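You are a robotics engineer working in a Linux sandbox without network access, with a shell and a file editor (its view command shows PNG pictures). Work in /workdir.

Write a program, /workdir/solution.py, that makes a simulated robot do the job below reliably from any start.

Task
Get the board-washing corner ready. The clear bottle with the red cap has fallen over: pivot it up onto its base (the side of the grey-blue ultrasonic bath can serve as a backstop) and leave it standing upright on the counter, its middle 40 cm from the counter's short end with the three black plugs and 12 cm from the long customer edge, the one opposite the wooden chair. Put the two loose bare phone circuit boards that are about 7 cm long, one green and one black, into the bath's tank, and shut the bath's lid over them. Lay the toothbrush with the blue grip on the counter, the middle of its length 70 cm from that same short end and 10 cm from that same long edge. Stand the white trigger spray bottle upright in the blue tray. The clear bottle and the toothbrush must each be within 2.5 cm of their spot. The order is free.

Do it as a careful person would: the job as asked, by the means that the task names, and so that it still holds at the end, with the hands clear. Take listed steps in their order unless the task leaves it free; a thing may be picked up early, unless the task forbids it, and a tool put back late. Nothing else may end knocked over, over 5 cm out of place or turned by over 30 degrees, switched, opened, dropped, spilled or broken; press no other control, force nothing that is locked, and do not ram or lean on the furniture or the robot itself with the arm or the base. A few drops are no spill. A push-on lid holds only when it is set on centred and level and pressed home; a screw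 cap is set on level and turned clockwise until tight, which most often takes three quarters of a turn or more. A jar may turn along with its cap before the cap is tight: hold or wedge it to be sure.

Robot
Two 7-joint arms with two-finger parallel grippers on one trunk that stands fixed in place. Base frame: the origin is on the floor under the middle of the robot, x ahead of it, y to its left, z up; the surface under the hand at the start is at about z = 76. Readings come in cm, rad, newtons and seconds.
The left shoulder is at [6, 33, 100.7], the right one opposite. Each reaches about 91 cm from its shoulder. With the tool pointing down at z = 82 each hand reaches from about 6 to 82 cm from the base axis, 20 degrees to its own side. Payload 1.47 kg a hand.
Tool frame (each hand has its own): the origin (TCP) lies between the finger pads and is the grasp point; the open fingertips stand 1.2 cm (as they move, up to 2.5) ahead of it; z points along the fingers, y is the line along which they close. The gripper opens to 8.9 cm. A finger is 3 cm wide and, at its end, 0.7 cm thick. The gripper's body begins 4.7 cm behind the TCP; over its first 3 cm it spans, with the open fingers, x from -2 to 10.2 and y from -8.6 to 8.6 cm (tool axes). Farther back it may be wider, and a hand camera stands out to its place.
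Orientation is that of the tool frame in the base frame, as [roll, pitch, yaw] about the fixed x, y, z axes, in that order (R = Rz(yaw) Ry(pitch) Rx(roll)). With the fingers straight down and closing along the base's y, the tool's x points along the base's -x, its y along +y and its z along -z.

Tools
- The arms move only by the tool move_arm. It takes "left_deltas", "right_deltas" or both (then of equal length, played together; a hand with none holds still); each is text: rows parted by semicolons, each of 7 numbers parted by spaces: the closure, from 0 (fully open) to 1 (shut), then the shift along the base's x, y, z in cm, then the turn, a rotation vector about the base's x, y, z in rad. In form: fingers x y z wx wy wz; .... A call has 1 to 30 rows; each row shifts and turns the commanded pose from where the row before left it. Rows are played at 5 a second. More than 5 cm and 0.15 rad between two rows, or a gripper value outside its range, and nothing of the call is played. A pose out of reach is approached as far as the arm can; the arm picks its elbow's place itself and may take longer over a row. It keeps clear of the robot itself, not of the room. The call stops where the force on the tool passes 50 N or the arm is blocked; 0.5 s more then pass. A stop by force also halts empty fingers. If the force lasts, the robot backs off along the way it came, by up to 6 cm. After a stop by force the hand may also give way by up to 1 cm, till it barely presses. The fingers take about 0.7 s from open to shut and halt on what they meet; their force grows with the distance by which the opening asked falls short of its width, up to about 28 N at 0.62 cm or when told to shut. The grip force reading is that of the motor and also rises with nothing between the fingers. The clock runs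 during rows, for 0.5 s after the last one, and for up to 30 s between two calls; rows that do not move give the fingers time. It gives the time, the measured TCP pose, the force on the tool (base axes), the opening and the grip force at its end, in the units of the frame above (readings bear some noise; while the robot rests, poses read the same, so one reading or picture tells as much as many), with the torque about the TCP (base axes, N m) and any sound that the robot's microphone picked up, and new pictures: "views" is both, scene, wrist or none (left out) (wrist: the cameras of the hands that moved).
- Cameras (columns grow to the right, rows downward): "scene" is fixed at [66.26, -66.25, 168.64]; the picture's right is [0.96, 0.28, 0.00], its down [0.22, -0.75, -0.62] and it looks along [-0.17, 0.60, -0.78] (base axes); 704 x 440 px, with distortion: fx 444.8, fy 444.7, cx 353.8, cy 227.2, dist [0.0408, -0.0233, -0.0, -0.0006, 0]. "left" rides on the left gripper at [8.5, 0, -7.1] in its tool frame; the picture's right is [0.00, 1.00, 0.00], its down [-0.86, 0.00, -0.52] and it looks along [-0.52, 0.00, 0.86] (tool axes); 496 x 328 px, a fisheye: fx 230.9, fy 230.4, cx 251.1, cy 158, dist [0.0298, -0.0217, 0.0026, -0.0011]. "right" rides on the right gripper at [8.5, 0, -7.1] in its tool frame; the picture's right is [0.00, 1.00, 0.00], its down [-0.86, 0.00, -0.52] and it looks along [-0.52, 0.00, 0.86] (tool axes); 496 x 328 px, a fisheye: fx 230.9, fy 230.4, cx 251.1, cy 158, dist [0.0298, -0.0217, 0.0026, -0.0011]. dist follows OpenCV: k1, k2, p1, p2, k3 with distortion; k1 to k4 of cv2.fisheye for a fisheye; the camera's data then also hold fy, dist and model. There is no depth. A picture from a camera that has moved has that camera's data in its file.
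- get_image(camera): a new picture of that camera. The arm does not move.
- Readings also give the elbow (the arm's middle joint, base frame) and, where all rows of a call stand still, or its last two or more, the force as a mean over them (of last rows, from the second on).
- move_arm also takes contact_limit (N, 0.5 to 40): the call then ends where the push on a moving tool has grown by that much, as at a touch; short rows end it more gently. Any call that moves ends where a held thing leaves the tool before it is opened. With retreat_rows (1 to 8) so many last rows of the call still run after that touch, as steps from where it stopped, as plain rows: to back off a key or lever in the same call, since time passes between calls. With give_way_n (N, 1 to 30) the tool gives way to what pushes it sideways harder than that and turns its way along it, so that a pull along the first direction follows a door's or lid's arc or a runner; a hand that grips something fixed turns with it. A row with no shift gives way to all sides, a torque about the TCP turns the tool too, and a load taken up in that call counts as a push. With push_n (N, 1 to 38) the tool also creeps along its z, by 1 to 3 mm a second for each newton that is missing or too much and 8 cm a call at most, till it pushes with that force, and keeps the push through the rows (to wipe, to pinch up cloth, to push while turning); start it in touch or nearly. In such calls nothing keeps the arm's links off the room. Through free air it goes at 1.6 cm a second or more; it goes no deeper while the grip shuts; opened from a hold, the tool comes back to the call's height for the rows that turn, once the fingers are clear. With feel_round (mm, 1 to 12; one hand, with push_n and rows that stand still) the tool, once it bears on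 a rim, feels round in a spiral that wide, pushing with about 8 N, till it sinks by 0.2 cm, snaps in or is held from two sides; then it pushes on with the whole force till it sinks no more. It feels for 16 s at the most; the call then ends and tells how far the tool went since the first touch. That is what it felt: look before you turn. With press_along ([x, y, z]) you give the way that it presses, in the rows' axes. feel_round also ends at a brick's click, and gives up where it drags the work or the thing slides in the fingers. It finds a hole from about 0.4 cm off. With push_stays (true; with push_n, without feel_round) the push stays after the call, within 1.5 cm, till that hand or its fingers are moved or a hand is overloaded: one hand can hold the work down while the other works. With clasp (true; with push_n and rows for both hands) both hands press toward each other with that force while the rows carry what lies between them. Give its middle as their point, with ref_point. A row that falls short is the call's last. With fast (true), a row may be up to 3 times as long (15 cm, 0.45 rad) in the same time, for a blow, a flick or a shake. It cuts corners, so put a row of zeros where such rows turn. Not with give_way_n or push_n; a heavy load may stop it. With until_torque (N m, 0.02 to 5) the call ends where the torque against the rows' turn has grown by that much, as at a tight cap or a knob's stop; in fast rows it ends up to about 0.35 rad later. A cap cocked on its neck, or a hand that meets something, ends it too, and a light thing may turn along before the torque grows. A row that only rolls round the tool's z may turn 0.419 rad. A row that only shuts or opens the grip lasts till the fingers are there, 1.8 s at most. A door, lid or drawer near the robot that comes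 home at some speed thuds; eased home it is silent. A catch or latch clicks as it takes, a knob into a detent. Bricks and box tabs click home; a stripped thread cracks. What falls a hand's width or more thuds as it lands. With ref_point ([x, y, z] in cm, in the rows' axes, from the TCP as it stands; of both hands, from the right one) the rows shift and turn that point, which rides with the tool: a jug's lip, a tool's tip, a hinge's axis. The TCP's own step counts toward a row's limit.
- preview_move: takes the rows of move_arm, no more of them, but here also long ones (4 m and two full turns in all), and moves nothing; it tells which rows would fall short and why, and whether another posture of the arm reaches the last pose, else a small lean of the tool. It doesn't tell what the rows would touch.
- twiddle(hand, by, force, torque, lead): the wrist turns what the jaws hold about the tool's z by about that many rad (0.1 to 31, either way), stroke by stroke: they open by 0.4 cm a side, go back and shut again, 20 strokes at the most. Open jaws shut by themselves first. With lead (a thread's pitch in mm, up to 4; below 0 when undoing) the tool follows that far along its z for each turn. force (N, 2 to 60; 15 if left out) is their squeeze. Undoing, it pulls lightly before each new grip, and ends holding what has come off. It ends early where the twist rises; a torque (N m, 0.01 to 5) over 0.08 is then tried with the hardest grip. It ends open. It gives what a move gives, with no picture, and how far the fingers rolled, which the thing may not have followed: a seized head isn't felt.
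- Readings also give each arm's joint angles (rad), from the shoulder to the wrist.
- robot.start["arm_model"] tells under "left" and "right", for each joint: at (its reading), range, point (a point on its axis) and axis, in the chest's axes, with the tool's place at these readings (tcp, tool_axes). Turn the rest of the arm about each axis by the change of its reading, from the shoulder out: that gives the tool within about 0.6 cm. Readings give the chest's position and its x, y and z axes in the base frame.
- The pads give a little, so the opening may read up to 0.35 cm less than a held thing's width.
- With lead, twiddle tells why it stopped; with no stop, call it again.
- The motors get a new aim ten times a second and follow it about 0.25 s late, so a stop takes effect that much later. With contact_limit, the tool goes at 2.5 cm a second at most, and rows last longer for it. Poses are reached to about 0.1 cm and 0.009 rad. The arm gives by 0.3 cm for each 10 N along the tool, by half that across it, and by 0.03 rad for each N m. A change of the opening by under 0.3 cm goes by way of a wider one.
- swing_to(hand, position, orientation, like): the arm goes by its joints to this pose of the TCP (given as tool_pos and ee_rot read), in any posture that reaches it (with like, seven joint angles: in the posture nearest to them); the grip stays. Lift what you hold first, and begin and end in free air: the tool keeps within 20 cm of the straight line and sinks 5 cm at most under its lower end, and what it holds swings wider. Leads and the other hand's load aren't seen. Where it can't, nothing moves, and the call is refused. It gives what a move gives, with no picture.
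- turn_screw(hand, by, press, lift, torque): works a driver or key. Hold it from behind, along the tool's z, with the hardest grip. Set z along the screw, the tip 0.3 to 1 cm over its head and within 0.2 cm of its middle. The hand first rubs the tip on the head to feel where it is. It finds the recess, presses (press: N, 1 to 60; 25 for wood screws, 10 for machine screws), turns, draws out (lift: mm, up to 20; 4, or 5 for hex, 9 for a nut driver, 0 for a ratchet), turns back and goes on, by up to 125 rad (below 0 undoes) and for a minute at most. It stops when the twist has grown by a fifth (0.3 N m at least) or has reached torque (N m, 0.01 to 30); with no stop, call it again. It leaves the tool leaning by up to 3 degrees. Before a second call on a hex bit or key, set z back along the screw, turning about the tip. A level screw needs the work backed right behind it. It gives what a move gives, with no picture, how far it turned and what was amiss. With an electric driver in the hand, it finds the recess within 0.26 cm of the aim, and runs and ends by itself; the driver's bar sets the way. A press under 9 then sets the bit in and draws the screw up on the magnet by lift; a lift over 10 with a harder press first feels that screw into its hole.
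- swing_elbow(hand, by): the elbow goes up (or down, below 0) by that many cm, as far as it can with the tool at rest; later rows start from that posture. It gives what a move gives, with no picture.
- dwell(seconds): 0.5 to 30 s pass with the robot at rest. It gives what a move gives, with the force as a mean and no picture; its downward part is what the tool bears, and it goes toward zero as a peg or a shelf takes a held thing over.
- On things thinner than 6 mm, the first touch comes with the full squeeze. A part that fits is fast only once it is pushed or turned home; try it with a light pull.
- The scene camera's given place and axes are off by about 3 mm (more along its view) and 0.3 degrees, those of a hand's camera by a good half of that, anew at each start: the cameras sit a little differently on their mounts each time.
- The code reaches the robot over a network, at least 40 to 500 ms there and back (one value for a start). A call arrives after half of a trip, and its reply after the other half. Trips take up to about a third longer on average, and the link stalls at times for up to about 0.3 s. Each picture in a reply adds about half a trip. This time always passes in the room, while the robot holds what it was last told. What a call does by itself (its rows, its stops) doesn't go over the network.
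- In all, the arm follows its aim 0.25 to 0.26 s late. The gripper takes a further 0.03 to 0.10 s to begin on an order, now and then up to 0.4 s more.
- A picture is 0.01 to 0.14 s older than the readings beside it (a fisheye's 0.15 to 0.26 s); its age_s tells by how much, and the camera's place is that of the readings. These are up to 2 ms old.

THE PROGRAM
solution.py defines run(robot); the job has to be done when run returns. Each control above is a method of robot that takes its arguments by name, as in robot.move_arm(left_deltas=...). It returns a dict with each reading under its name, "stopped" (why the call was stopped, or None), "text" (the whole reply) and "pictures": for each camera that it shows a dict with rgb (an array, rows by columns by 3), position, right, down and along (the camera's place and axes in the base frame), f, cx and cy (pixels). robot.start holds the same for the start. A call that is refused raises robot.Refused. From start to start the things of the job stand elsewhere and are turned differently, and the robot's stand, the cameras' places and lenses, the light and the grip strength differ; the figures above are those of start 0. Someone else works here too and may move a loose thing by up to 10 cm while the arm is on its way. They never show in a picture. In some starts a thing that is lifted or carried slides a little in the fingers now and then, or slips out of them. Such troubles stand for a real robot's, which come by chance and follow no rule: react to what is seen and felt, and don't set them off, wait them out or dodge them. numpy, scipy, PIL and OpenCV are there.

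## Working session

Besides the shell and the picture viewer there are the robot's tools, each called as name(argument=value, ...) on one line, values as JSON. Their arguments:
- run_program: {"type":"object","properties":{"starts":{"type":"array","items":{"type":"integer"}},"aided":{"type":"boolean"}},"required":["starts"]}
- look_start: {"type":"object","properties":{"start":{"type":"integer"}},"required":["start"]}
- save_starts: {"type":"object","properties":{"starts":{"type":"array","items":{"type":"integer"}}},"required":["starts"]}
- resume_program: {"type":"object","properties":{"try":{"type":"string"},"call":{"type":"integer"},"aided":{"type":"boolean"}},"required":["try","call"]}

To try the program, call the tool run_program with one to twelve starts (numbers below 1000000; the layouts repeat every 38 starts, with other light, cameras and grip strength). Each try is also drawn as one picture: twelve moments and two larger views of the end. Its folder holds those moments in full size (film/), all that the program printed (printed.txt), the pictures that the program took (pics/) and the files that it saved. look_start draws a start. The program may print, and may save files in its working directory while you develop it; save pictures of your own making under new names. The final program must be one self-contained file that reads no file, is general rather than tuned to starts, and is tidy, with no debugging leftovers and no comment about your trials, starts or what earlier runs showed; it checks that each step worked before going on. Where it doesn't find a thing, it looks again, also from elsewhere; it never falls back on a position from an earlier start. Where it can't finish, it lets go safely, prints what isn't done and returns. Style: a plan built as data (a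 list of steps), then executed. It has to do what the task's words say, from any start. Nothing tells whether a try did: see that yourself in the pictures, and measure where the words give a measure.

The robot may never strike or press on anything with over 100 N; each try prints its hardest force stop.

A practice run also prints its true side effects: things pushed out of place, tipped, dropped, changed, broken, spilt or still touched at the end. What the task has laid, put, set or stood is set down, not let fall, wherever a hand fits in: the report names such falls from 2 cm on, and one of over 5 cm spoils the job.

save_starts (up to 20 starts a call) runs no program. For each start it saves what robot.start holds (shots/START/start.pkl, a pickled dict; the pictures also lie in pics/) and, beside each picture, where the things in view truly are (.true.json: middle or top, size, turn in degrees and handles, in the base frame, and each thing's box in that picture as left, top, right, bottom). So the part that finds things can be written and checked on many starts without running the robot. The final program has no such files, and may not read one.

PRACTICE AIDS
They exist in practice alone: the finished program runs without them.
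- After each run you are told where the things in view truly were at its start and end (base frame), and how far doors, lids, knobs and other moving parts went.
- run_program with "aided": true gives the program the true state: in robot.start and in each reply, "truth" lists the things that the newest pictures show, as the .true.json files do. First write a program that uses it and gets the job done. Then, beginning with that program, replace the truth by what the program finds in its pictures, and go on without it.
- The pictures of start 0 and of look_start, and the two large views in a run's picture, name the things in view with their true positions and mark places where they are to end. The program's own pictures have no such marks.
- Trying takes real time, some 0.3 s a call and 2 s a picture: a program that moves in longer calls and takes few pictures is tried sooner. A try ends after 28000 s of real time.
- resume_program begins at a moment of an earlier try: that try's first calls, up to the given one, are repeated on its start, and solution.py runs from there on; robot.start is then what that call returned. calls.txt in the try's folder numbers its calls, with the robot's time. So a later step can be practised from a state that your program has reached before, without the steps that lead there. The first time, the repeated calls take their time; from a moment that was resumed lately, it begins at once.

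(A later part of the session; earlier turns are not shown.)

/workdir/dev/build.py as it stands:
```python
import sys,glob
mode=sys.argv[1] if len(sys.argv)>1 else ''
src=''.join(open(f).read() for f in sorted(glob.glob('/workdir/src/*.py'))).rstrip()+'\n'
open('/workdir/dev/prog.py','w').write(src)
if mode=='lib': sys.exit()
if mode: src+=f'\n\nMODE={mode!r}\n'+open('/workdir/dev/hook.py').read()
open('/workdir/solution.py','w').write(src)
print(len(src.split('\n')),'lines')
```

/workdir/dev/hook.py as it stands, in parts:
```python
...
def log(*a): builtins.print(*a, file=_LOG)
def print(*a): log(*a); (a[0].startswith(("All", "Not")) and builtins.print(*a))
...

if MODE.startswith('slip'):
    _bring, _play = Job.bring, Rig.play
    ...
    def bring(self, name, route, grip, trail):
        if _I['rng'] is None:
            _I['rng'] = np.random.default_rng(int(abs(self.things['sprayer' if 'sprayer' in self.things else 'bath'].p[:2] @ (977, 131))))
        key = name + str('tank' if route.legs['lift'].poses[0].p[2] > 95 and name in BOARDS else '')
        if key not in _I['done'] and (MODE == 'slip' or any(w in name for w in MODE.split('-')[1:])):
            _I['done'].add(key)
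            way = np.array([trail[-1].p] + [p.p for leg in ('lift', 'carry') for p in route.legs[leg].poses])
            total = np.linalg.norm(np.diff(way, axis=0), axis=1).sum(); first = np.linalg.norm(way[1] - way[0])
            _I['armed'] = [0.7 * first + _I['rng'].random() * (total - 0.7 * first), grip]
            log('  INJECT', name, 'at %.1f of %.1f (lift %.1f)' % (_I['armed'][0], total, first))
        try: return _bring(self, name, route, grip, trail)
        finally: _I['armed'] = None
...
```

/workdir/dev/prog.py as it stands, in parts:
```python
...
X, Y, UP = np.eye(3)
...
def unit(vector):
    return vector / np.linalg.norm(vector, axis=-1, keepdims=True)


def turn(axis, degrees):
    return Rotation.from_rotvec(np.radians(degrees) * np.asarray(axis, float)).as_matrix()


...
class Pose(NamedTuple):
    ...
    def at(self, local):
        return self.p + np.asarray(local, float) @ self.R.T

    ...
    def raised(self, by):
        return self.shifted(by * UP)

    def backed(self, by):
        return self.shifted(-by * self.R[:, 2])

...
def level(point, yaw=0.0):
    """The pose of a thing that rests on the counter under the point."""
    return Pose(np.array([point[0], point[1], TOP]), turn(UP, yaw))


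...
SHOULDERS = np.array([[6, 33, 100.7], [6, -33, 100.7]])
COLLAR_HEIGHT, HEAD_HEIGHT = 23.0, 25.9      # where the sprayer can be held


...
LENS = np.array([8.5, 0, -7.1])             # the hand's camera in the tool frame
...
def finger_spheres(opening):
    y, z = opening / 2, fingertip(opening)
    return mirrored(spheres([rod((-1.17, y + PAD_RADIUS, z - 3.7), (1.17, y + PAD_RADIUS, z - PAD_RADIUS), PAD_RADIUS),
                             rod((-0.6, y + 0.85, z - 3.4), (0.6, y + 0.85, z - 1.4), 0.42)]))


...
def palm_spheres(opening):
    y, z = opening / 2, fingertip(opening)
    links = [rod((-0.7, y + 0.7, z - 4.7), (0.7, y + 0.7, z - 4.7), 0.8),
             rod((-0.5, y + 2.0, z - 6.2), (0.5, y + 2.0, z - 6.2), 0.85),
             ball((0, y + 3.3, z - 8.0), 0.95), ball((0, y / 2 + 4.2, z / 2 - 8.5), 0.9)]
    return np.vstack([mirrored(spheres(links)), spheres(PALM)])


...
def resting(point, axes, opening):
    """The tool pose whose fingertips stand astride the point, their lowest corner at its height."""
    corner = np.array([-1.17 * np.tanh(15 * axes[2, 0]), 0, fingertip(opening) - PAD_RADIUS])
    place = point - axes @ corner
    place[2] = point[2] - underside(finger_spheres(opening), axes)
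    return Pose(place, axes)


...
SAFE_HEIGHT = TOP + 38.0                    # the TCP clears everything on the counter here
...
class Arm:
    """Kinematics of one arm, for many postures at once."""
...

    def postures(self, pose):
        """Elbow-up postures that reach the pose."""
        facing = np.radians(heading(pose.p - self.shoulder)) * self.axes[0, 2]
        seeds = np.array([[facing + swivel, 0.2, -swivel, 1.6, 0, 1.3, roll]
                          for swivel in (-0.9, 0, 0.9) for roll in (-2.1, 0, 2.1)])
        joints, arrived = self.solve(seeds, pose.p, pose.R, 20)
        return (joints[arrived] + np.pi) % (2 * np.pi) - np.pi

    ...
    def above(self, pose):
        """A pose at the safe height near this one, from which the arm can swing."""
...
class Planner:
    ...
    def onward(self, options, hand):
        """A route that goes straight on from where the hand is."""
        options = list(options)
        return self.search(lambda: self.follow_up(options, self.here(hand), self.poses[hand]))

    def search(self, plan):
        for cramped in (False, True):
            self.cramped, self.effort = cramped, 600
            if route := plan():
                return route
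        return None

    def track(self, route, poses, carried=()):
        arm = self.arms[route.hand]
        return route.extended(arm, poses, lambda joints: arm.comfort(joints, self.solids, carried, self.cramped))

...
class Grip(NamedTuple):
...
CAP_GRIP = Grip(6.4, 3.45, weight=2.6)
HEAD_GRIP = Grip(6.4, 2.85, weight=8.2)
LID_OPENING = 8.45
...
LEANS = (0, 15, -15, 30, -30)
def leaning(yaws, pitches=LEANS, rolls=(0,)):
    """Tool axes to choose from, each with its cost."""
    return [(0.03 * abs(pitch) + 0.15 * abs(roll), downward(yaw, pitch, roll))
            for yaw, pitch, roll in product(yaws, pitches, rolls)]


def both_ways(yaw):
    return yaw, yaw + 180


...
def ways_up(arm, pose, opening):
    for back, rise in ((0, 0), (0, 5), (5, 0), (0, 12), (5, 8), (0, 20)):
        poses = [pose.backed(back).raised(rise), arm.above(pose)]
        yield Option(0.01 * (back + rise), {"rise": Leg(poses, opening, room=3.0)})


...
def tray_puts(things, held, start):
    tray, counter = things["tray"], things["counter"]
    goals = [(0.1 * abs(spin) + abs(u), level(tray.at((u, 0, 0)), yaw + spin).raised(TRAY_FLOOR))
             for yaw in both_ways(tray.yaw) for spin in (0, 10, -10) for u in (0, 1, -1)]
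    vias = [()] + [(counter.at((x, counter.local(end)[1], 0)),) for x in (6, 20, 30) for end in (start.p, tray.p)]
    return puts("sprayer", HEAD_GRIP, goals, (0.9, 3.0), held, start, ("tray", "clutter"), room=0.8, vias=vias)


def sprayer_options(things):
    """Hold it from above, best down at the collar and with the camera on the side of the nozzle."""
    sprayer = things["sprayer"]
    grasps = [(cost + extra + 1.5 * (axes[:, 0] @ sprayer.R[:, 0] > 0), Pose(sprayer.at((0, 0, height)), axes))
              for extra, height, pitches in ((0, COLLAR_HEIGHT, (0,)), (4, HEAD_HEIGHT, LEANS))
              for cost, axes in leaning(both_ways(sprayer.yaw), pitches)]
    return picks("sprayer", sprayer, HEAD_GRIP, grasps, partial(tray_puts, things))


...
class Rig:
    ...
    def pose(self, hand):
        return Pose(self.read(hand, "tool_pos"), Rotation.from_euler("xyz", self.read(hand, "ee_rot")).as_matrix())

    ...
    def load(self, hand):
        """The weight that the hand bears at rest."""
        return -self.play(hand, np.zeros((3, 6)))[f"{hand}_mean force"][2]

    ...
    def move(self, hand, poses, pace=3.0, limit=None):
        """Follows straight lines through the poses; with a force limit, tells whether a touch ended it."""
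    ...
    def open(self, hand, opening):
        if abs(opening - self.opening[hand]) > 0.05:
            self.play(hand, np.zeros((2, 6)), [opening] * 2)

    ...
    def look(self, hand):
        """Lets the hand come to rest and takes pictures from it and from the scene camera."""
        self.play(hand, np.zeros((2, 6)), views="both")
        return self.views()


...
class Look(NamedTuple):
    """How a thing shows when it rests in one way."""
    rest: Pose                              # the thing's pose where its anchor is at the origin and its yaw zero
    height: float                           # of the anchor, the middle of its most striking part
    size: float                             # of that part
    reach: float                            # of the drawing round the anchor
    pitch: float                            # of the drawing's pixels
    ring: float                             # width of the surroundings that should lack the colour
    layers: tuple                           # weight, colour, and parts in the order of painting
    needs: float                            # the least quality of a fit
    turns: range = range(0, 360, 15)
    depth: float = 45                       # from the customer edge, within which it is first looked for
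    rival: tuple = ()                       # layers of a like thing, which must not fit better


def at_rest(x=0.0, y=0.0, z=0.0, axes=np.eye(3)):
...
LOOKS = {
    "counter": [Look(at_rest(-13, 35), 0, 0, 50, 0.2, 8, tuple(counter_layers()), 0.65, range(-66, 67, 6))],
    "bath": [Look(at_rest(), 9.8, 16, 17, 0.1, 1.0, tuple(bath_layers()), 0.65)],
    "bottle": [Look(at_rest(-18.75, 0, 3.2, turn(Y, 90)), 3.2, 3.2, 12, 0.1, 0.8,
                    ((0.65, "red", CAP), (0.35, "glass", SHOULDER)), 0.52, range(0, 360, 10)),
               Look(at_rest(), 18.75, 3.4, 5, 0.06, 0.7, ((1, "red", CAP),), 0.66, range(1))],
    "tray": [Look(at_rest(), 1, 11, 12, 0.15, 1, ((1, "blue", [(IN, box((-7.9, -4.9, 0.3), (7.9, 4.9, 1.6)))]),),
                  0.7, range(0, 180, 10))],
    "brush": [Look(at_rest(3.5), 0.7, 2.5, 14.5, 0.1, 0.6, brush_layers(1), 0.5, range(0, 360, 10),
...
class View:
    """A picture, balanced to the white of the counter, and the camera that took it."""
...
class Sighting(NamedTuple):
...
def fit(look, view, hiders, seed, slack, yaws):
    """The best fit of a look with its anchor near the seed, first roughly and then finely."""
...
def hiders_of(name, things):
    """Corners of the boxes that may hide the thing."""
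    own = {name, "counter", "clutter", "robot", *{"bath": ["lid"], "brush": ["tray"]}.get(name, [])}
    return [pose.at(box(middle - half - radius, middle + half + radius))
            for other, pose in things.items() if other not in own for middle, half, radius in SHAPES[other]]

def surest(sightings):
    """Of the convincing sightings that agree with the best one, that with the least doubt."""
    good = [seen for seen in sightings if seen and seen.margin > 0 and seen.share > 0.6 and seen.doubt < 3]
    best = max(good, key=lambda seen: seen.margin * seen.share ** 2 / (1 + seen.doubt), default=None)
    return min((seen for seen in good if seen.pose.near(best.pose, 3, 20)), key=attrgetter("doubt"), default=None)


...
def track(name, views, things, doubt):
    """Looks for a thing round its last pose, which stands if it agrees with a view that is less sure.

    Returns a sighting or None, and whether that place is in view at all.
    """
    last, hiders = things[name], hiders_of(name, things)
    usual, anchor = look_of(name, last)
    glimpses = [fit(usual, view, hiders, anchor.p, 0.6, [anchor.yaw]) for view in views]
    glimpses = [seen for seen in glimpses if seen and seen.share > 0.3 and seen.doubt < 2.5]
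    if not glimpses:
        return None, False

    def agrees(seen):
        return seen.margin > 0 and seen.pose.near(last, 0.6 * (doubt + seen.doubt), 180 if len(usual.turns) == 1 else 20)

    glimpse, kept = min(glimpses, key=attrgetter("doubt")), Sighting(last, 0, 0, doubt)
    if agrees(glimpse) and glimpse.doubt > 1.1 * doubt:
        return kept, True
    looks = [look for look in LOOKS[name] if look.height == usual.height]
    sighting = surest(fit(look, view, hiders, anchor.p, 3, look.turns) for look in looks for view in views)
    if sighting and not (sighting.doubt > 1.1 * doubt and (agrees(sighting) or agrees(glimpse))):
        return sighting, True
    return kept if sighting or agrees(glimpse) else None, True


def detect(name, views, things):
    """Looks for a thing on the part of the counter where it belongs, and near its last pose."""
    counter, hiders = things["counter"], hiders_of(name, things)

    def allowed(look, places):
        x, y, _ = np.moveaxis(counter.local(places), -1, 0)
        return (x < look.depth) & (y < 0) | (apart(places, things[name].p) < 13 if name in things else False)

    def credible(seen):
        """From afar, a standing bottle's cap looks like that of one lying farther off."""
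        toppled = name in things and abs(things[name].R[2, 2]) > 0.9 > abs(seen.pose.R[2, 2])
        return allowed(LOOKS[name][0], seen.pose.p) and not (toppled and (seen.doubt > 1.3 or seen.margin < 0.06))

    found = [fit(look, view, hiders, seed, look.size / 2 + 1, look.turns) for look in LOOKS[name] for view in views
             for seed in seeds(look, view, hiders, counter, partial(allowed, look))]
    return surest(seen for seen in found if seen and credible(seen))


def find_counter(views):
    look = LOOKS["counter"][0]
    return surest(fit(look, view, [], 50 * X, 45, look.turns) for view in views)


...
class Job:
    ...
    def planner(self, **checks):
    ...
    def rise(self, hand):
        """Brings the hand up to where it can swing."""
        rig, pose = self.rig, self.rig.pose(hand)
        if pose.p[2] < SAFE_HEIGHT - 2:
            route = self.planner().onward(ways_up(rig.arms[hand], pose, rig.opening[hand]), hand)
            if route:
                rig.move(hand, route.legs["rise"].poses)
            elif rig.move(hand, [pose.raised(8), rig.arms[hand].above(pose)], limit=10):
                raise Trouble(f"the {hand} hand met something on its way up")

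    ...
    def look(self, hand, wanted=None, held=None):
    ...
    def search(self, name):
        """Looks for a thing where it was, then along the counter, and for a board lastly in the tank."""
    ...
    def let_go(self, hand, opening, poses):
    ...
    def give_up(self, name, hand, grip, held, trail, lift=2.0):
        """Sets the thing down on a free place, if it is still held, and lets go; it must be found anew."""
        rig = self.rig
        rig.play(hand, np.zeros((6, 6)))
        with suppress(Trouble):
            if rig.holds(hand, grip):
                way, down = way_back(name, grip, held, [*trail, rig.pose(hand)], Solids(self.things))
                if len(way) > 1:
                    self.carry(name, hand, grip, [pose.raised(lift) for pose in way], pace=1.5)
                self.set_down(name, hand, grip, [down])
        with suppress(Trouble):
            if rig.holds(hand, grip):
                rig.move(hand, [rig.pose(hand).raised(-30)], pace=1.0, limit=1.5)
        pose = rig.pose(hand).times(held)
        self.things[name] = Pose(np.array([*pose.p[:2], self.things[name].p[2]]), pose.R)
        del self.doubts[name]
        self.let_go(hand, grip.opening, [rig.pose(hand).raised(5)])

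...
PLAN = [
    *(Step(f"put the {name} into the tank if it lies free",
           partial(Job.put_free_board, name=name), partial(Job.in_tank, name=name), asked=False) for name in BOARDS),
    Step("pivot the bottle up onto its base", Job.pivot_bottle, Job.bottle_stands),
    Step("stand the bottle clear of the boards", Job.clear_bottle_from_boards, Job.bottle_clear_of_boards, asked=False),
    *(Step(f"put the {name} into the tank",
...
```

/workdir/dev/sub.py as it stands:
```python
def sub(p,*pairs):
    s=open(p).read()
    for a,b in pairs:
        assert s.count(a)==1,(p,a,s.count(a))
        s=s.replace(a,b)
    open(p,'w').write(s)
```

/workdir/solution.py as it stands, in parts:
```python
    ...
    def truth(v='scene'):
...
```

```bash
cd /workdir; cat > dev/tray165.py <<'E'
import sys,json,glob; sys.path.insert(0,'/workdir/dev')
import numpy as np
from PIL import Image
from prog import *
import prog as P
np.set_printoptions(precision=2,suppress=True)
def view(n,cam):
    d='/workdir/runs/017_start165/pics/'
    j=json.load(open(d+f'{n}_{cam}.json')); j['rgb']=np.array(Image.open(d+f'{n}_{cam}.png').convert('RGB')); j.setdefault('model','pinhole')
    rows=np.array([[0,0,-500,1.]])
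    if cam!='scene':
        y=np.array(j['right']); dn=np.array(j['down']); al=np.array(j['along'])
        x=-0.86*dn-0.52*al; z=-0.52*dn+0.86*al; R=np.array([x,y,z]).T
        tool=Pose(np.array(j['position'])-R@LENS,R)
        rows=np.vstack([finger_spheres(8.9),palm_spheres(8.9)]); rows[:,:3]=tool.at(rows[:,:3])
    return View(j,rows)
C=level((35,52),0)
things=dict(counter=C,bath=level((68.5,20)),bottle=level((47.1,12)),brush=level((45.3,-18.1),81),tray=level((56.3,-15.7),87),sprayer=level(level((52.5,-15.3),-96).at((.45,0,0)),-96))
for n,c in [('174','right'),('179','right'),('181','right'),('183','right'),('185','right'),('189','left'),('192','right'),('195','left')]:
    vs=[view(n,c),view(n,'scene')]
    out=[]
    for v in vs:
        s=fit(LOOKS['tray'][0],v,hiders_of('tray',things),things['tray'].p,3,LOOKS['tray'][0].turns)
        out.append(s and '%s %.0f m%.2f sh%.2f d%.2f'%(s.pose.p[:2],s.pose.yaw,*s[1:]))
    t=track('tray',vs,things,0.5); d=detect('tray',vs,things); sp=track('sprayer',vs,things,0.9)
    print(n,vs[0].origin,out,'track',t[0] and t[0].pose.p,t[1],'detect',d and d.pose.p,'spr',sp[0] and (sp[0].pose.p,sp[0].doubt))
E
OMP_NUM_THREADS=1 python3 dev/tray165.py
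```

```text
174 [ 56.1   -7.13 112.35] ['[ 54.05 -15.55] 86 m0.19 sh0.48 d1.14', '[ 54.05 -14.8 ] 86 m0.18 sh0.48 d3.99'] track None True detect None spr (array([ 52.05, -15.99,  76.  ]), np.float64(0.4801972325120726))
179 [ 55.66 -15.7  123.81] ['[ 54.2  -15.25] 86 m0.17 sh0.41 d1.56', '[ 54.05 -14.8 ] 85 m0.18 sh0.48 d3.99'] track None True detect None spr (array([ 52.21, -15.67,  76.  ]), np.float64(0.7039519214462724))
181 [ 55.29 -10.15 123.86] ['[ 54.2  -15.25] 86 m0.17 sh0.46 d1.43', '[ 54.05 -14.8 ] 86 m0.18 sh0.48 d3.99'] track None True detect None spr (array([ 52.45, -15.75,  76.  ]), 0.9)
183 [ 55.05 -14.33 124.74] ['[ 54.2 -15.4] 86 m0.19 sh0.39 d1.66', '[ 54.05 -14.8 ] 85 m0.18 sh0.48 d3.99'] track None True detect None spr (array([ 52.45, -15.75,  76.  ]), 0.9)
185 [ 43.32 -24.21 123.86] ['[ 54.35 -15.25] 86 m0.03 sh0.19 d3.39', '[ 54.05 -14.8 ] 85 m0.18 sh0.48 d3.99'] track None False detect None spr (array([ 52.53, -15.51,  76.  ]), np.float64(0.6600883287327952))
189 [ 45.1    1.58 123.8 ] ['[ 54.5  -15.55] 86 m0.12 sh0.26 d2.75', '[ 54.05 -14.8 ] 86 m0.18 sh0.48 d3.99'] track None False detect None spr (array([ 52.77, -16.15,  76.  ]), np.float64(0.6856285945579614))
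192 [ 55.29 -44.2  123.87] ['[ 54.2 -15.4] 85 m0.16 sh0.47 d1.85', '[ 54.05 -14.8 ] 86 m0.18 sh0.48 d3.99'] track None True detect None spr (array([ 52.45, -15.75,  76.  ]), 0.9)
195 [ 43.3   19.7  123.64] ['[ 54.35 -15.55] 87 m0.11 sh0.32 d3.06', '[ 54.05 -14.8 ] 85 m0.18 sh0.48 d3.99'] track None False detect None spr (array([ 52.45, -15.75,  76.  ]), 0.9)
```

```bash
cd /workdir; python3 - <<'E'
import sys; sys.path.insert(0,'dev')
from sub import sub
sub('src/20_shapes.py',("COLLAR_HEIGHT, HEAD_HEIGHT = 23.0, 25.9      # where the sprayer can be held\n",
 "HEAD_UNDERSIDE = 23.3                       # of the sprayer, over its base\n"))
sub('src/35_options.py',
('''    """Hold it from above, best down at the collar and with the camera on the side of the nozzle."""
    sprayer = things["sprayer"]
    grasps = [(cost + extra + 1.5 * (axes[:, 0] @ sprayer.R[:, 0] > 0), Pose(sprayer.at((0, 0, height)), axes))
              for extra, height, pitches in ((0, COLLAR_HEIGHT, (0,)), (4, HEAD_HEIGHT, LEANS))
              for cost, axes in leaning(both_ways(sprayer.yaw), pitches)]
''','''    """Hold all of its head, but not the collar, best with the camera on the side of the nozzle."""
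    sprayer = things["sprayer"]
    grasps = [(3 * cost + 1.5 * (axes[:, 0] @ sprayer.R[:, 0] > 0),
               resting(sprayer.at((0, 0, HEAD_UNDERSIDE)), axes, HEAD_GRIP.width))
              for cost, axes in leaning(both_ways(sprayer.yaw))]
'''),
("HEAD_GRIP = Grip(6.4, 2.85, weight=8.2)","HEAD_GRIP = Grip(6.4, 2.55, weight=8.2)"),
("goals, (0.9, 3.0), held","goals, (0.9, 2.3), held"),
("        poses = [pose.backed(back).raised(rise), arm.above(pose)]","        poses = [arm.raised(pose.backed(back), rise), arm.above(pose)]"))
sub('src/30_planning.py',
('''    def postures(self, pose):''','''    def raised(self, pose, by):
        """The pose so much higher, with the fingertips leaning outward as far as the reach needs."""
        axis = unit(np.cross(pose.p - self.shoulder, UP))
        poses = [Pose(pose.p + by * UP, turn(axis, degrees) @ pose.R) for degrees in range(0, 40, 2)]
        return next(filter(self.reaches, poses), poses[0])

    def postures(self, pose):'''))
sub('src/70_job.py',
('''        rig, pose = self.rig, self.rig.pose(hand)
        if pose.p[2] < SAFE_HEIGHT - 2:
            route = self.planner().onward(ways_up(rig.arms[hand], pose, rig.opening[hand]), hand)
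            if route:
                rig.move(hand, route.legs["rise"].poses)
            elif rig.move(hand, [pose.raised(8), rig.arms[hand].above(pose)], limit=10):''',
'''        rig, arm, pose = self.rig, self.rig.arms[hand], self.rig.pose(hand)
        if pose.p[2] < SAFE_HEIGHT - 2:
            route = self.planner().onward(ways_up(arm, pose, rig.opening[hand]), hand)
            if route:
                rig.move(hand, route.legs["rise"].poses)
            elif rig.move(hand, [arm.raised(pose, 10), arm.above(pose)], limit=10):'''),
("self.let_go(hand, grip.opening, [rig.pose(hand).raised(5)])","self.let_go(hand, grip.opening, [rig.arms[hand].raised(rig.pose(hand), 5)])"))
sub('src/50_vision.py',
("    rival: tuple = ()                       # layers of a like thing, which must not fit better\n",
 "    rival: tuple = ()                       # layers of a like thing, which must not fit better\n    shown: float = 0.6                      # the least share of the drawing that must be in clear view\n"),
("                  0.7, range(0, 180, 10))],","                  0.7, range(0, 180, 10), shown=0.35)],"),
("def surest(sightings):","def surest(name, sightings):"),
("    good = [seen for seen in sightings if seen and seen.margin > 0 and seen.share > 0.6 and seen.doubt < 3]",
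 "    good = [seen for seen in sightings\n            if seen and seen.margin > 0 and seen.share > LOOKS[name][0].shown and seen.doubt < 3]"),
("surest(fit(look, view, hiders, anchor.p, 3, look.turns) for look in looks for view in views)","surest(name, [fit(look, view, hiders, anchor.p, 3, look.turns) for look in looks for view in views])"),
("surest(seen for seen in found if seen and credible(seen))","surest(name, [seen for seen in found if seen and credible(seen)])"),
("surest(fit(look, view, [], 50 * X, 45, look.turns) for view in views)",'surest("counter", [fit(look, view, [], 50 * X, 45, look.turns) for view in views])'))
E
python3 dev/build.py lib; grep -n "surest" dev/*.py | grep -v "prog.py\|solution_017"; OMP_NUM_THREADS=1 python3 dev/tray165.py | cut -c100-260; grep -n "did not get" runs/019*/log.txt; grep -h "w 2\.[0-9]* lim 5" runs/01[345]*/log.txt | awk '{for(i=1;i<=NF;i++) if($i=="w") print $(i+1)}' | sort | uniq -c | sort -k2 -n | awk '{printf "%s:%s ",$2,$1}'; cat dev/feas.py
```

```text
48 d3.99'] track [ 54.05 -15.55  76.  ] True detect [ 54.  -15.5  76. ] spr (array([ 52.05, -15.99,  76.  ]), np.float64(0.4801972325120726))
48 d3.99'] track [ 54.2  -15.25  76.  ] True detect [ 54.25 -15.25  76.  ] spr (array([ 52.21, -15.67,  76.  ]), np.float64(0.7039519214462724))
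48 d3.99'] track [ 54.2  -15.25  76.  ] True detect [ 54.25 -15.2   76.  ] spr (array([ 52.45, -15.75,  76.  ]), 0.9)
 d3.99'] track [ 54.2 -15.4  76. ] True detect [ 54.2  -15.35  76.  ] spr (array([ 52.45, -15.75,  76.  ]), 0.9)
48 d3.99'] track None False detect None spr (array([ 52.53, -15.51,  76.  ]), np.float64(0.6600883287327952))
48 d3.99'] track None False detect None spr (array([ 52.77, -16.15,  76.  ]), np.float64(0.6856285945579614))
 d3.99'] track [ 54.2 -15.4  76. ] True detect [ 54.15 -15.35  76.  ] spr (array([ 52.45, -15.75,  76.  ]), 0.9)
48 d3.99'] track None False detect None spr (array([ 52.45, -15.75,  76.  ]), 0.9)
runs/019_start159/log.txt:185:put the green board into the tank: the fingers did not get hold of the green board
runs/019_start164/log.txt:272:put the black board into the tank: the fingers did not get hold of the black board
runs/019_start164/log.txt:359:lay the toothbrush on its spot: the fingers did not get hold of the brush
runs/019_start165/log.txt:331:lay the toothbrush on its spot: the fingers did not get hold of the brush
2.38:3 2.39:6 2.4:15 2.41:15 2.42:9 2.43:3 2.8:1 2.86:1 2.87:3 2.88:3 2.89:3 2.9:1 import sys,time,pickle; sys.path.insert(0,'/workdir/dev')
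import numpy as np, prog as P, world
from scipy.spatial.transform import Rotation
def setup(s):
    st=pickle.load(open(f'/workdir/shots/{s}/start.pkl','rb'))
    chest=P.Pose(np.array(st['chest position']),np.array(st['chest axes']).T)
    arms={h:P.Arm(st['arm_model'][h],chest) for h in P.HANDS}
    poses={h:P.Pose(np.array(st[h+'_tool_pos']),Rotation.from_euler('xyz',st[h+'_ee_rot']).as_matrix()) for h in P.HANDS}
    joints={h:np.array(st[h+'_joint angles']) for h in P.HANDS}
    W=world.poses(P,world.start_truth(s)); W['robot']=P.Pose(np.zeros(3),np.eye(3)); W['fixtures']=W['clutter']=W['counter']; W['lid']=P.lid_pose(W['bath'],100)
    return arms,poses,joints,W
def tag(r,t0):
    if r is None: return '--(%.0f)'%(time.time()-t0)
    g=r.legs.get('reach',r.legs['look']).poses[-1]
    return '%s%02d c%.1f(%.0f)'%(r.hand[0].upper(),np.degrees(np.arccos(-g.R[2,2].clip(-1,1))),r.comfort.max(),time.time()-t0)
def seq(arms,poses,joints,W):
    out=[]
    def plan(label,opts):
        t0=time.time(); pl=P.Planner(arms,poses,joints,P.Solids(W)); r=pl.fresh(opts); out.append(label+':'+tag(r,t0)+('!' if r and pl.cramped else '')); return r
    def moved(n,r,leg='lower'):
        W[n]=r.legs[leg].poses[-1].times(r.legs['reach'].poses[-1].inverse().times(W[n]))
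    left=[b for b in P.BOARDS if b in W]
    for b in list(left):
        r=plan(b[0],P.tank_options(W,b))
        if r: moved(b,r); left.remove(b)
    r=plan('pv',P.pivot_options(W))
    if r:
        moved('bottle',r,'pivot'); W['bottle']=P.level(W['bottle'].p)
        if left:
            r=plan('as',P.aside_options(W,left))
            if r: moved('bottle',r)
    for b in left*2:
        if W[b].p[2]>78: continue
        r=plan(b[0],P.tank_options(W,b))
        if not r:
            r=plan('sh',P.shift_options(W,b))
            if r: moved(b,r); r=plan(b[0],P.tank_options(W,b))
        if r: moved(b,r)
    if any(W[b].p[2]<78 for b in left): out.append('BOARDFAIL')
    r=plan('sp',P.spot_options(W))
    if r: moved('bottle',r)
    r=plan('lid',P.lid_options(W)); W['lid']=P.lid_pose(W['bath'],0)
    if 'brush' in W:
        r=plan('br',P.brush_options(W))
        if r: moved('brush',r)
    if 'sprayer' in W and 'tray' in W: r=plan('spr',P.sprayer_options(W)); out.append('n%d%s'%(len(r.legs['carry'].poses),'!' if r.legs['reach'].poses[-1].p[2]>100 else '') if r else '')
    return ' '.join(out)
def one(s):
    a=setup(s); W=a[3]
    return f"{s} {W['counter'].p[:2]} "+seq(*a)
if __name__=='__main__':
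    from multiprocessing import Pool
    for l in Pool(2).imap(one,[int(x) for x in sys.argv[1:]] or range(38)):
        if len(sys.argv)>1 or 'FAIL' in l or '!' in l or any(k+':--' in l for k in ('br','pv','as','sh','sp','lid','spr')): print(l,flush=True)
```

```bash
cd /workdir; for p in "159 185" "164 272" "164 359" "165 331"; do set -- $p; echo "### $p"; sed -n "$(( $2 - 16 )),$(( $2 ))p" runs/019_start$1/log.txt | grep -v "kept" | cut -c1-230 | tail -12; done
```

```text
### 159 185
    #79 mo l t206 [57.1, 18.01, 86.46] F [-0.4, 0.3, 0.1] q [ 0.2  0.3  0.2  2.  -0.2  0.7 -2.3] w 8.57 lim   
    #80 mo l t207 [57.1, 18.0, 86.49] F [-0.17, -0.14, 0.02] q [ 0.2  0.3  0.2  2.  -0.2  0.7 -2.3] w 8.57 lim   
      [look 12]
      track green board m0.08 sh1.00 d0.47 [57.84 18.04 76.  ] 113 err [-0.06 -0.06  0.  ] -0 0.6s
    #81 preview every row is in reach
    #82 mo l t210 [57.14, 17.76, 86.34] F [0.5, 1.1, 0.8] q [ 0.2  0.3  0.2  2.  -0.2  0.8 -2.3] w 8.57 lim   
    #83 mo l t214 [58.19, 18.16, 78.52] F [-0.3, 0.0, -0.1] q [ 0.2  0.5  0.1  2.  -0.2  0.6 -2.3] w 8.57 lim 3  
    #84 mo l t216 [58.29, 18.18, 77.53] F [-0.5, 1.0, 1.0] q [ 0.2  0.5  0.1  2.  -0.3  0.6 -2.3] w 8.6 lim 3 TOUCH 
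    #85 mo l t219 [58.27, 18.12, 78.25] F [-1.14, 1.18, 7.35] q [ 0.2  0.5  0.1  2.  -0.3  0.6 -2.3] w 6.09 lim   
    #86 mo l t221 [58.22, 18.12, 78.27] F [-0.09, -0.13, 0.1] q [ 0.2  0.5  0.1  2.  -0.3  0.6 -2.3] w 8.51 lim   
    #87 mo l t223 [57.17, 17.76, 85.91] F [0.0, -0.6, 0.1] q [ 0.1  0.3  0.2  2.  -0.2  0.7 -2.3] w 8.51 lim   
put the green board into the tank: the fingers did not get hold of the green board
### 164 272
    #125 mo l t314 [58.01, 42.76, 86.24] F [0.4, -0.3, 0.6] q [-2.2 -0.8  1.8  1.9  0.9  1.2  1.9] w 8.6 lim   
    #126 mo l t315 [58.0, 42.75, 86.25] F [-0.03, -0.04, 0.07] q [-2.2 -0.8  1.8  1.9  0.9  1.2  1.9] w 8.6 lim   
      [look 19]
      track black board m0.22 sh1.00 d0.46 [58.24 41.92 76.  ] -120 err [ 0.04 -0.18  0.  ] -2 0.5s
    #127 preview every row is in reach
    #128 mo l t317 [57.69, 42.16, 86.28] F [0.0, -0.7, -0.1] q [-2.2 -0.8  1.8  1.9  0.9  1.2  1.9] w 8.6 lim   
    #129 mo l t322 [57.78, 42.28, 78.43] F [1.0, -0.8, -0.3] q [-2.3 -0.9  1.9  1.9  1.   1.1  1.8] w 8.6 lim 3  
    #130 mo l t324 [57.68, 42.23, 77.35] F [0.4, 0.0, -0.1] q [-2.3 -1.   2.   1.9  1.1  1.   1.8] w 8.6 lim 3 TOUCH 
    #131 mo l t326 [57.73, 42.24, 78.08] F [-2.51, -0.96, 8.23] q [-2.3 -0.9  2.   1.9  1.   1.1  1.8] w 6.09 lim   
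    #132 mo l t328 [57.71, 42.26, 78.1] F [-0.05, 0.23, 0.1] q [-2.3 -0.9  2.   1.9  1.   1.1  1.8] w 8.59 lim   
    #133 mo l t330 [57.68, 42.16, 85.91] F [1.3, -0.3, 0.6] q [-2.2 -0.9  1.8  1.9  0.9  1.2  1.8] w 8.59 lim   
put the black board into the tank: the fingers did not get hold of the black board
### 164 359
    #170 mo r t415 [55.5, -17.05, 113.97] F [0.05, -0.02, 0.07] q [ 1.2 -0.1 -1.   1.7  0.1  1.3 -1.2] w 3.23 lim   
    #171 mo r t418 [61.8, -15.2, 89.42] F [0.1, 0.3, -0.4] q [ 1.   0.4 -0.8  1.9  0.7  0.8 -1.6] w 3.23 lim   
    #172 mo r t419 [61.8, -15.2, 89.46] F [-0.11, 0.02, -0.14] q [ 1.   0.4 -0.8  1.9  0.7  0.8 -1.6] w 3.23 lim   
      [look 25]
      track tray m0.23 sh0.80 d0.53 [62.15 -6.95 76.  ] 91 err [0.15 0.05 0.  ] 1 0.1s
      track brush m0.10 sh1.00 d0.49 [ 63.61 -11.85  76.  ] 80 err [ 0.21 -0.45  0.  ] 1 0.6s
    #173 preview every row is in reach
    #174 mo r t422 [61.37, -15.5, 89.5] F [0.0, 0.0, -0.8] q [ 1.   0.4 -0.8  1.9  0.7  0.8 -1.6] w 3.23 lim   
    #175 mo r t426 [63.0, -13.54, 82.54] F [0.0, -0.2, 0.4] q [ 0.9  0.6 -0.7  1.9  0.8  0.7 -1.7] w 3.23 lim 3  
    #176 mo r t429 [62.95, -13.49, 80.11] F [0.2, -0.1, 1.0] q [ 0.9  0.6 -0.6  1.9  0.9  0.7 -1.7] w 3.23 lim 3  
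    #177 mo r t432 [61.31, -15.51, 89.34] F [-0.1, 0.1, -0.6] q [ 1.   0.4 -0.8  1.9  0.7  0.8 -1.6] w 3.23 lim   
lay the toothbrush on its spot: the fingers did not get hold of the brush
### 165 331
    #138 mo r t387 [72.18, -16.97, 87.63] F [0.04, 0.1, -0.16] q [-0.   0.9  0.5  1.  -0.4  1.3 -1. ] w 3.27 lim   
      [look 28]
      track tray m0.20 sh1.00 d0.64 [ 56.5  -15.55  76.  ] 87 err [0.2  0.15 0.  ] -0 0.1s
      track brush m0.09 sh0.97 d0.50 [ 72.29 -15.04  76.  ] 82 err [-0.21 -0.04  0.  ] -0 0.6s
    #139 preview every row is in reach
    #140 mo r t389 [71.9, -17.41, 87.4] F [0.8, 0.1, 1.0] q [-0.1  0.9  0.5  1.1 -0.4  1.3 -1. ] w 3.27 lim   
    #141 mo r t393 [71.92, -17.43, 80.04] F [-1.1, -0.3, 0.4] q [-0.   1.   0.5  1.1 -0.4  1.1 -1. ] w 3.27 lim 3  
    #142 mo r t396 [71.92, -17.26, 78.94] F [-0.3, 0.7, -0.1] q [-0.   1.   0.5  1.1 -0.4  1.1 -1. ] w 3.27 lim 3 TOUCH 
    #143 mo r t399 [71.92, -17.17, 79.52] F [-0.39, -0.4, 2.35] q [-0.   1.   0.5  1.2 -0.4  1.1 -1. ] w 0.01 lim  stopped in row 6 (right hand): the held thing left the tool; the commanded pose is now the measured one 
    #144 mo r t400 [71.95, -17.18, 79.5] F [-0.09, 0.16, 0.5] q [-0.   1.   0.5  1.2 -0.4  1.1 -1. ] w 3.19 lim   
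    #145 mo r t402 [72.01, -17.36, 87.59] F [0.4, 0.2, 0.1] q [-0.   0.9  0.5  1.1 -0.4  1.3 -1. ] w 3.19 lim   
lay the toothbrush on its spot: the fingers did not get hold of the brush
```

```bash
cd /workdir; sed -i "s/,'!' if r.legs\['reach'\].poses\[-1\].p\[2\]>100 else '')/,'!' if r.legs['reach'].poses[-1].R[2,2]>-.99 else '')/" dev/feas.py; time OMP_NUM_THREADS=1 timeout 570 python3 dev/feas.py
```

```text
3 [25. 57.] g:L00 c0.3(0) b:--(0) pv:R23 c0.3(0) as:L00 c0.6(0) b:L00 c0.3(1)! sp:L00 c0.5(0) lid:L29 c0.1(0) br:R00 c0.1(0) spr:R00 c0.7(0) n3
8 [30. 52.] g:L00 c0.3(1)! b:L00 c0.4(0) pv:R23 c0.7(0) sp:L00 c0.7(0) lid:L29 c0.2(0) br:R00 c0.4(0) spr:R00 c0.8(0) n3
11 [30. 62.] g:--(0) b:L00 c0.3(0)! pv:L13 c0.2(2)! as:L00 c0.3(0) g:--(0) sh:L14 c0.1(0) g:L00 c0.6(0) sp:L00 c0.5(0) lid:L29 c0.2(0) br:R00 c0.4(0) spr:R00 c1.0(0) n3
14 [35. 52.] g:--(0) b:L00 c0.7(0) pv:L13 c0.2(0) as:L00 c0.8(0) g:--(0) sh:L42 c0.3(0)! g:L00 c0.4(0) sp:L00 c0.9(0) lid:L21 c0.4(0) br:R00 c0.5(0)
real	0m22.055s
user	0m43.114s
sys	0m0.102s
```

```bash
cd /workdir; python3 - <<'E'
import glob,re
from collections import Counter
c=Counter()
for f in sorted(glob.glob('runs/01[3-9]*/log.txt')):
    L=[l for l in open(f) if l.startswith(('    #','=='))]
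    step=''
    for i,l in enumerate(L):
        if l.startswith('=='): step=l[3:].split(' (')[0]; continue
        m=re.search(r'\[([-\d., ]+)\] F \[([-\d., ]+)\].* w ([\d.]+) lim 3 TOUCH',l)
        if m and i+1<len(L):
            n=re.search(r'\[([-\d., ]+)\] F \[([-\d., ]+)\].* w ([\d.]+) lim',L[i+1])
            if not n: continue
            z0=float(m[1].split(',')[2]); z1=float(n[1].split(',')[2]); w0=float(m[3]); w1=float(n[3]); f0=float(m[2].split(',')[2]); f1=float(n[2].split(',')[2])
            if w0>8.3 and abs(w1-w0)>.5:
                ok=abs(w1-7.2)<.55; c['end',ok]+=1
                if not ok or f[5:8]=='019': print(f[5:17],'END',ok,z0,f0,'->',z1,f1,w1)
            elif 3<w0<3.5 and abs(w1-w0)>.5:
                ok=abs(w1-1.15)<.55; c['brush',ok]+=1
                if not ok or f[5:8]=='019': print(f[5:17],'BR ',ok,z0,f0,'->',z1,f1,w1)
print(c)
E
```

```text
015_start108 END False 77.92 0.5 -> 78.54 5.79 6.04
015_start77/ END False 77.34 0.4 -> 78.18 11.22 5.93
015_start81/ END False 77.65 1.5 -> 78.29 8.9 6.09
015_start94/ END False 77.35 1.1 -> 78.09 7.27 6.11
016_start125 BR  False 79.02 0.2 -> 79.51 6.17 0.01
016_start146 END False 77.39 -0.7 -> 78.13 6.13 5.87
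019_start158 END True 77.35 0.7 -> 77.86 4.0 7.24
019_start158 END True 77.38 0.5 -> 77.85 4.13 7.18
019_start158 BR  True 78.51 0.4 -> 78.63 -0.24 1.49
019_start159 END True 77.38 0.4 -> 77.84 3.67 7.22
019_start159 END False 77.53 1.0 -> 78.25 7.35 6.09
019_start159 BR  True 78.79 -0.2 -> 78.9 0.06 1.4
019_start164 END True 77.36 0.9 -> 77.85 6.02 7.21
019_start164 END True 77.69 0.9 -> 78.15 4.38 7.18
019_start164 END True 77.39 0.3 -> 77.85 2.58 7.24
019_start164 END True 77.36 0.0 -> 77.84 4.59 7.2
019_start164 END False 77.35 -0.1 -> 78.08 8.23 6.09
019_start164 BR  True 78.88 1.1 -> 78.92 0.3 1.37
019_start164 BR  True 78.48 0.8 -> 78.63 0.19 1.42
019_start164 END True 77.4 2.2 -> 77.83 5.53 7.2
019_start164 END True 77.36 1.2 -> 77.82 2.85 7.25
019_start165 END True 77.56 0.5 -> 78.0 2.85 7.24
019_start165 BR  False 78.94 -0.1 -> 79.52 2.35 0.01
019_start165 BR  True 78.51 0.3 -> 78.61 -0.04 1.22
Counter({('end', True): 75, ('brush', True): 38, ('end', False): 7, ('brush', False): 2})
```

```bash
cd /workdir; python3 - <<'E'
import sys; sys.path.insert(0,'dev')
from sub import sub
sub('dev/hook.py',("            log('  INJECT'","            if 'late' in MODE: _I['armed'][0] = total - _I['rng'].uniform(2, 16)\n            log('  INJECT'"),
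("if MODE.startswith('slip'):","if 'only' in MODE: PLAN[:] = PLAN[-2:]\nif MODE.startswith('slip'):"))
E
python3 dev/build.py slip-sprayer-late-only; cat dev/rep.sh
```

```text
1929 lines
#!/bin/bash
# usage: rep.sh RUN  -> brief of each start's log
for d in /workdir/runs/$1_start*; do n=${d##*start}; echo "--- $n (layout $((n%38))) looks $(grep -c '\[look' $d/log.txt)"; grep -v '^    #\|^      \[look\|^== \|^      track\|^      detect\|^      counter\|^      tank' $d/log.txt | sed 's/; the commanded.*//; s/stopped in row [0-9]* (.* hand)//' | cut -c1-150; grep ' BAD' $d/log.txt | sort | uniq -c | sort -rn | head -4| cut -c1-130; done
```

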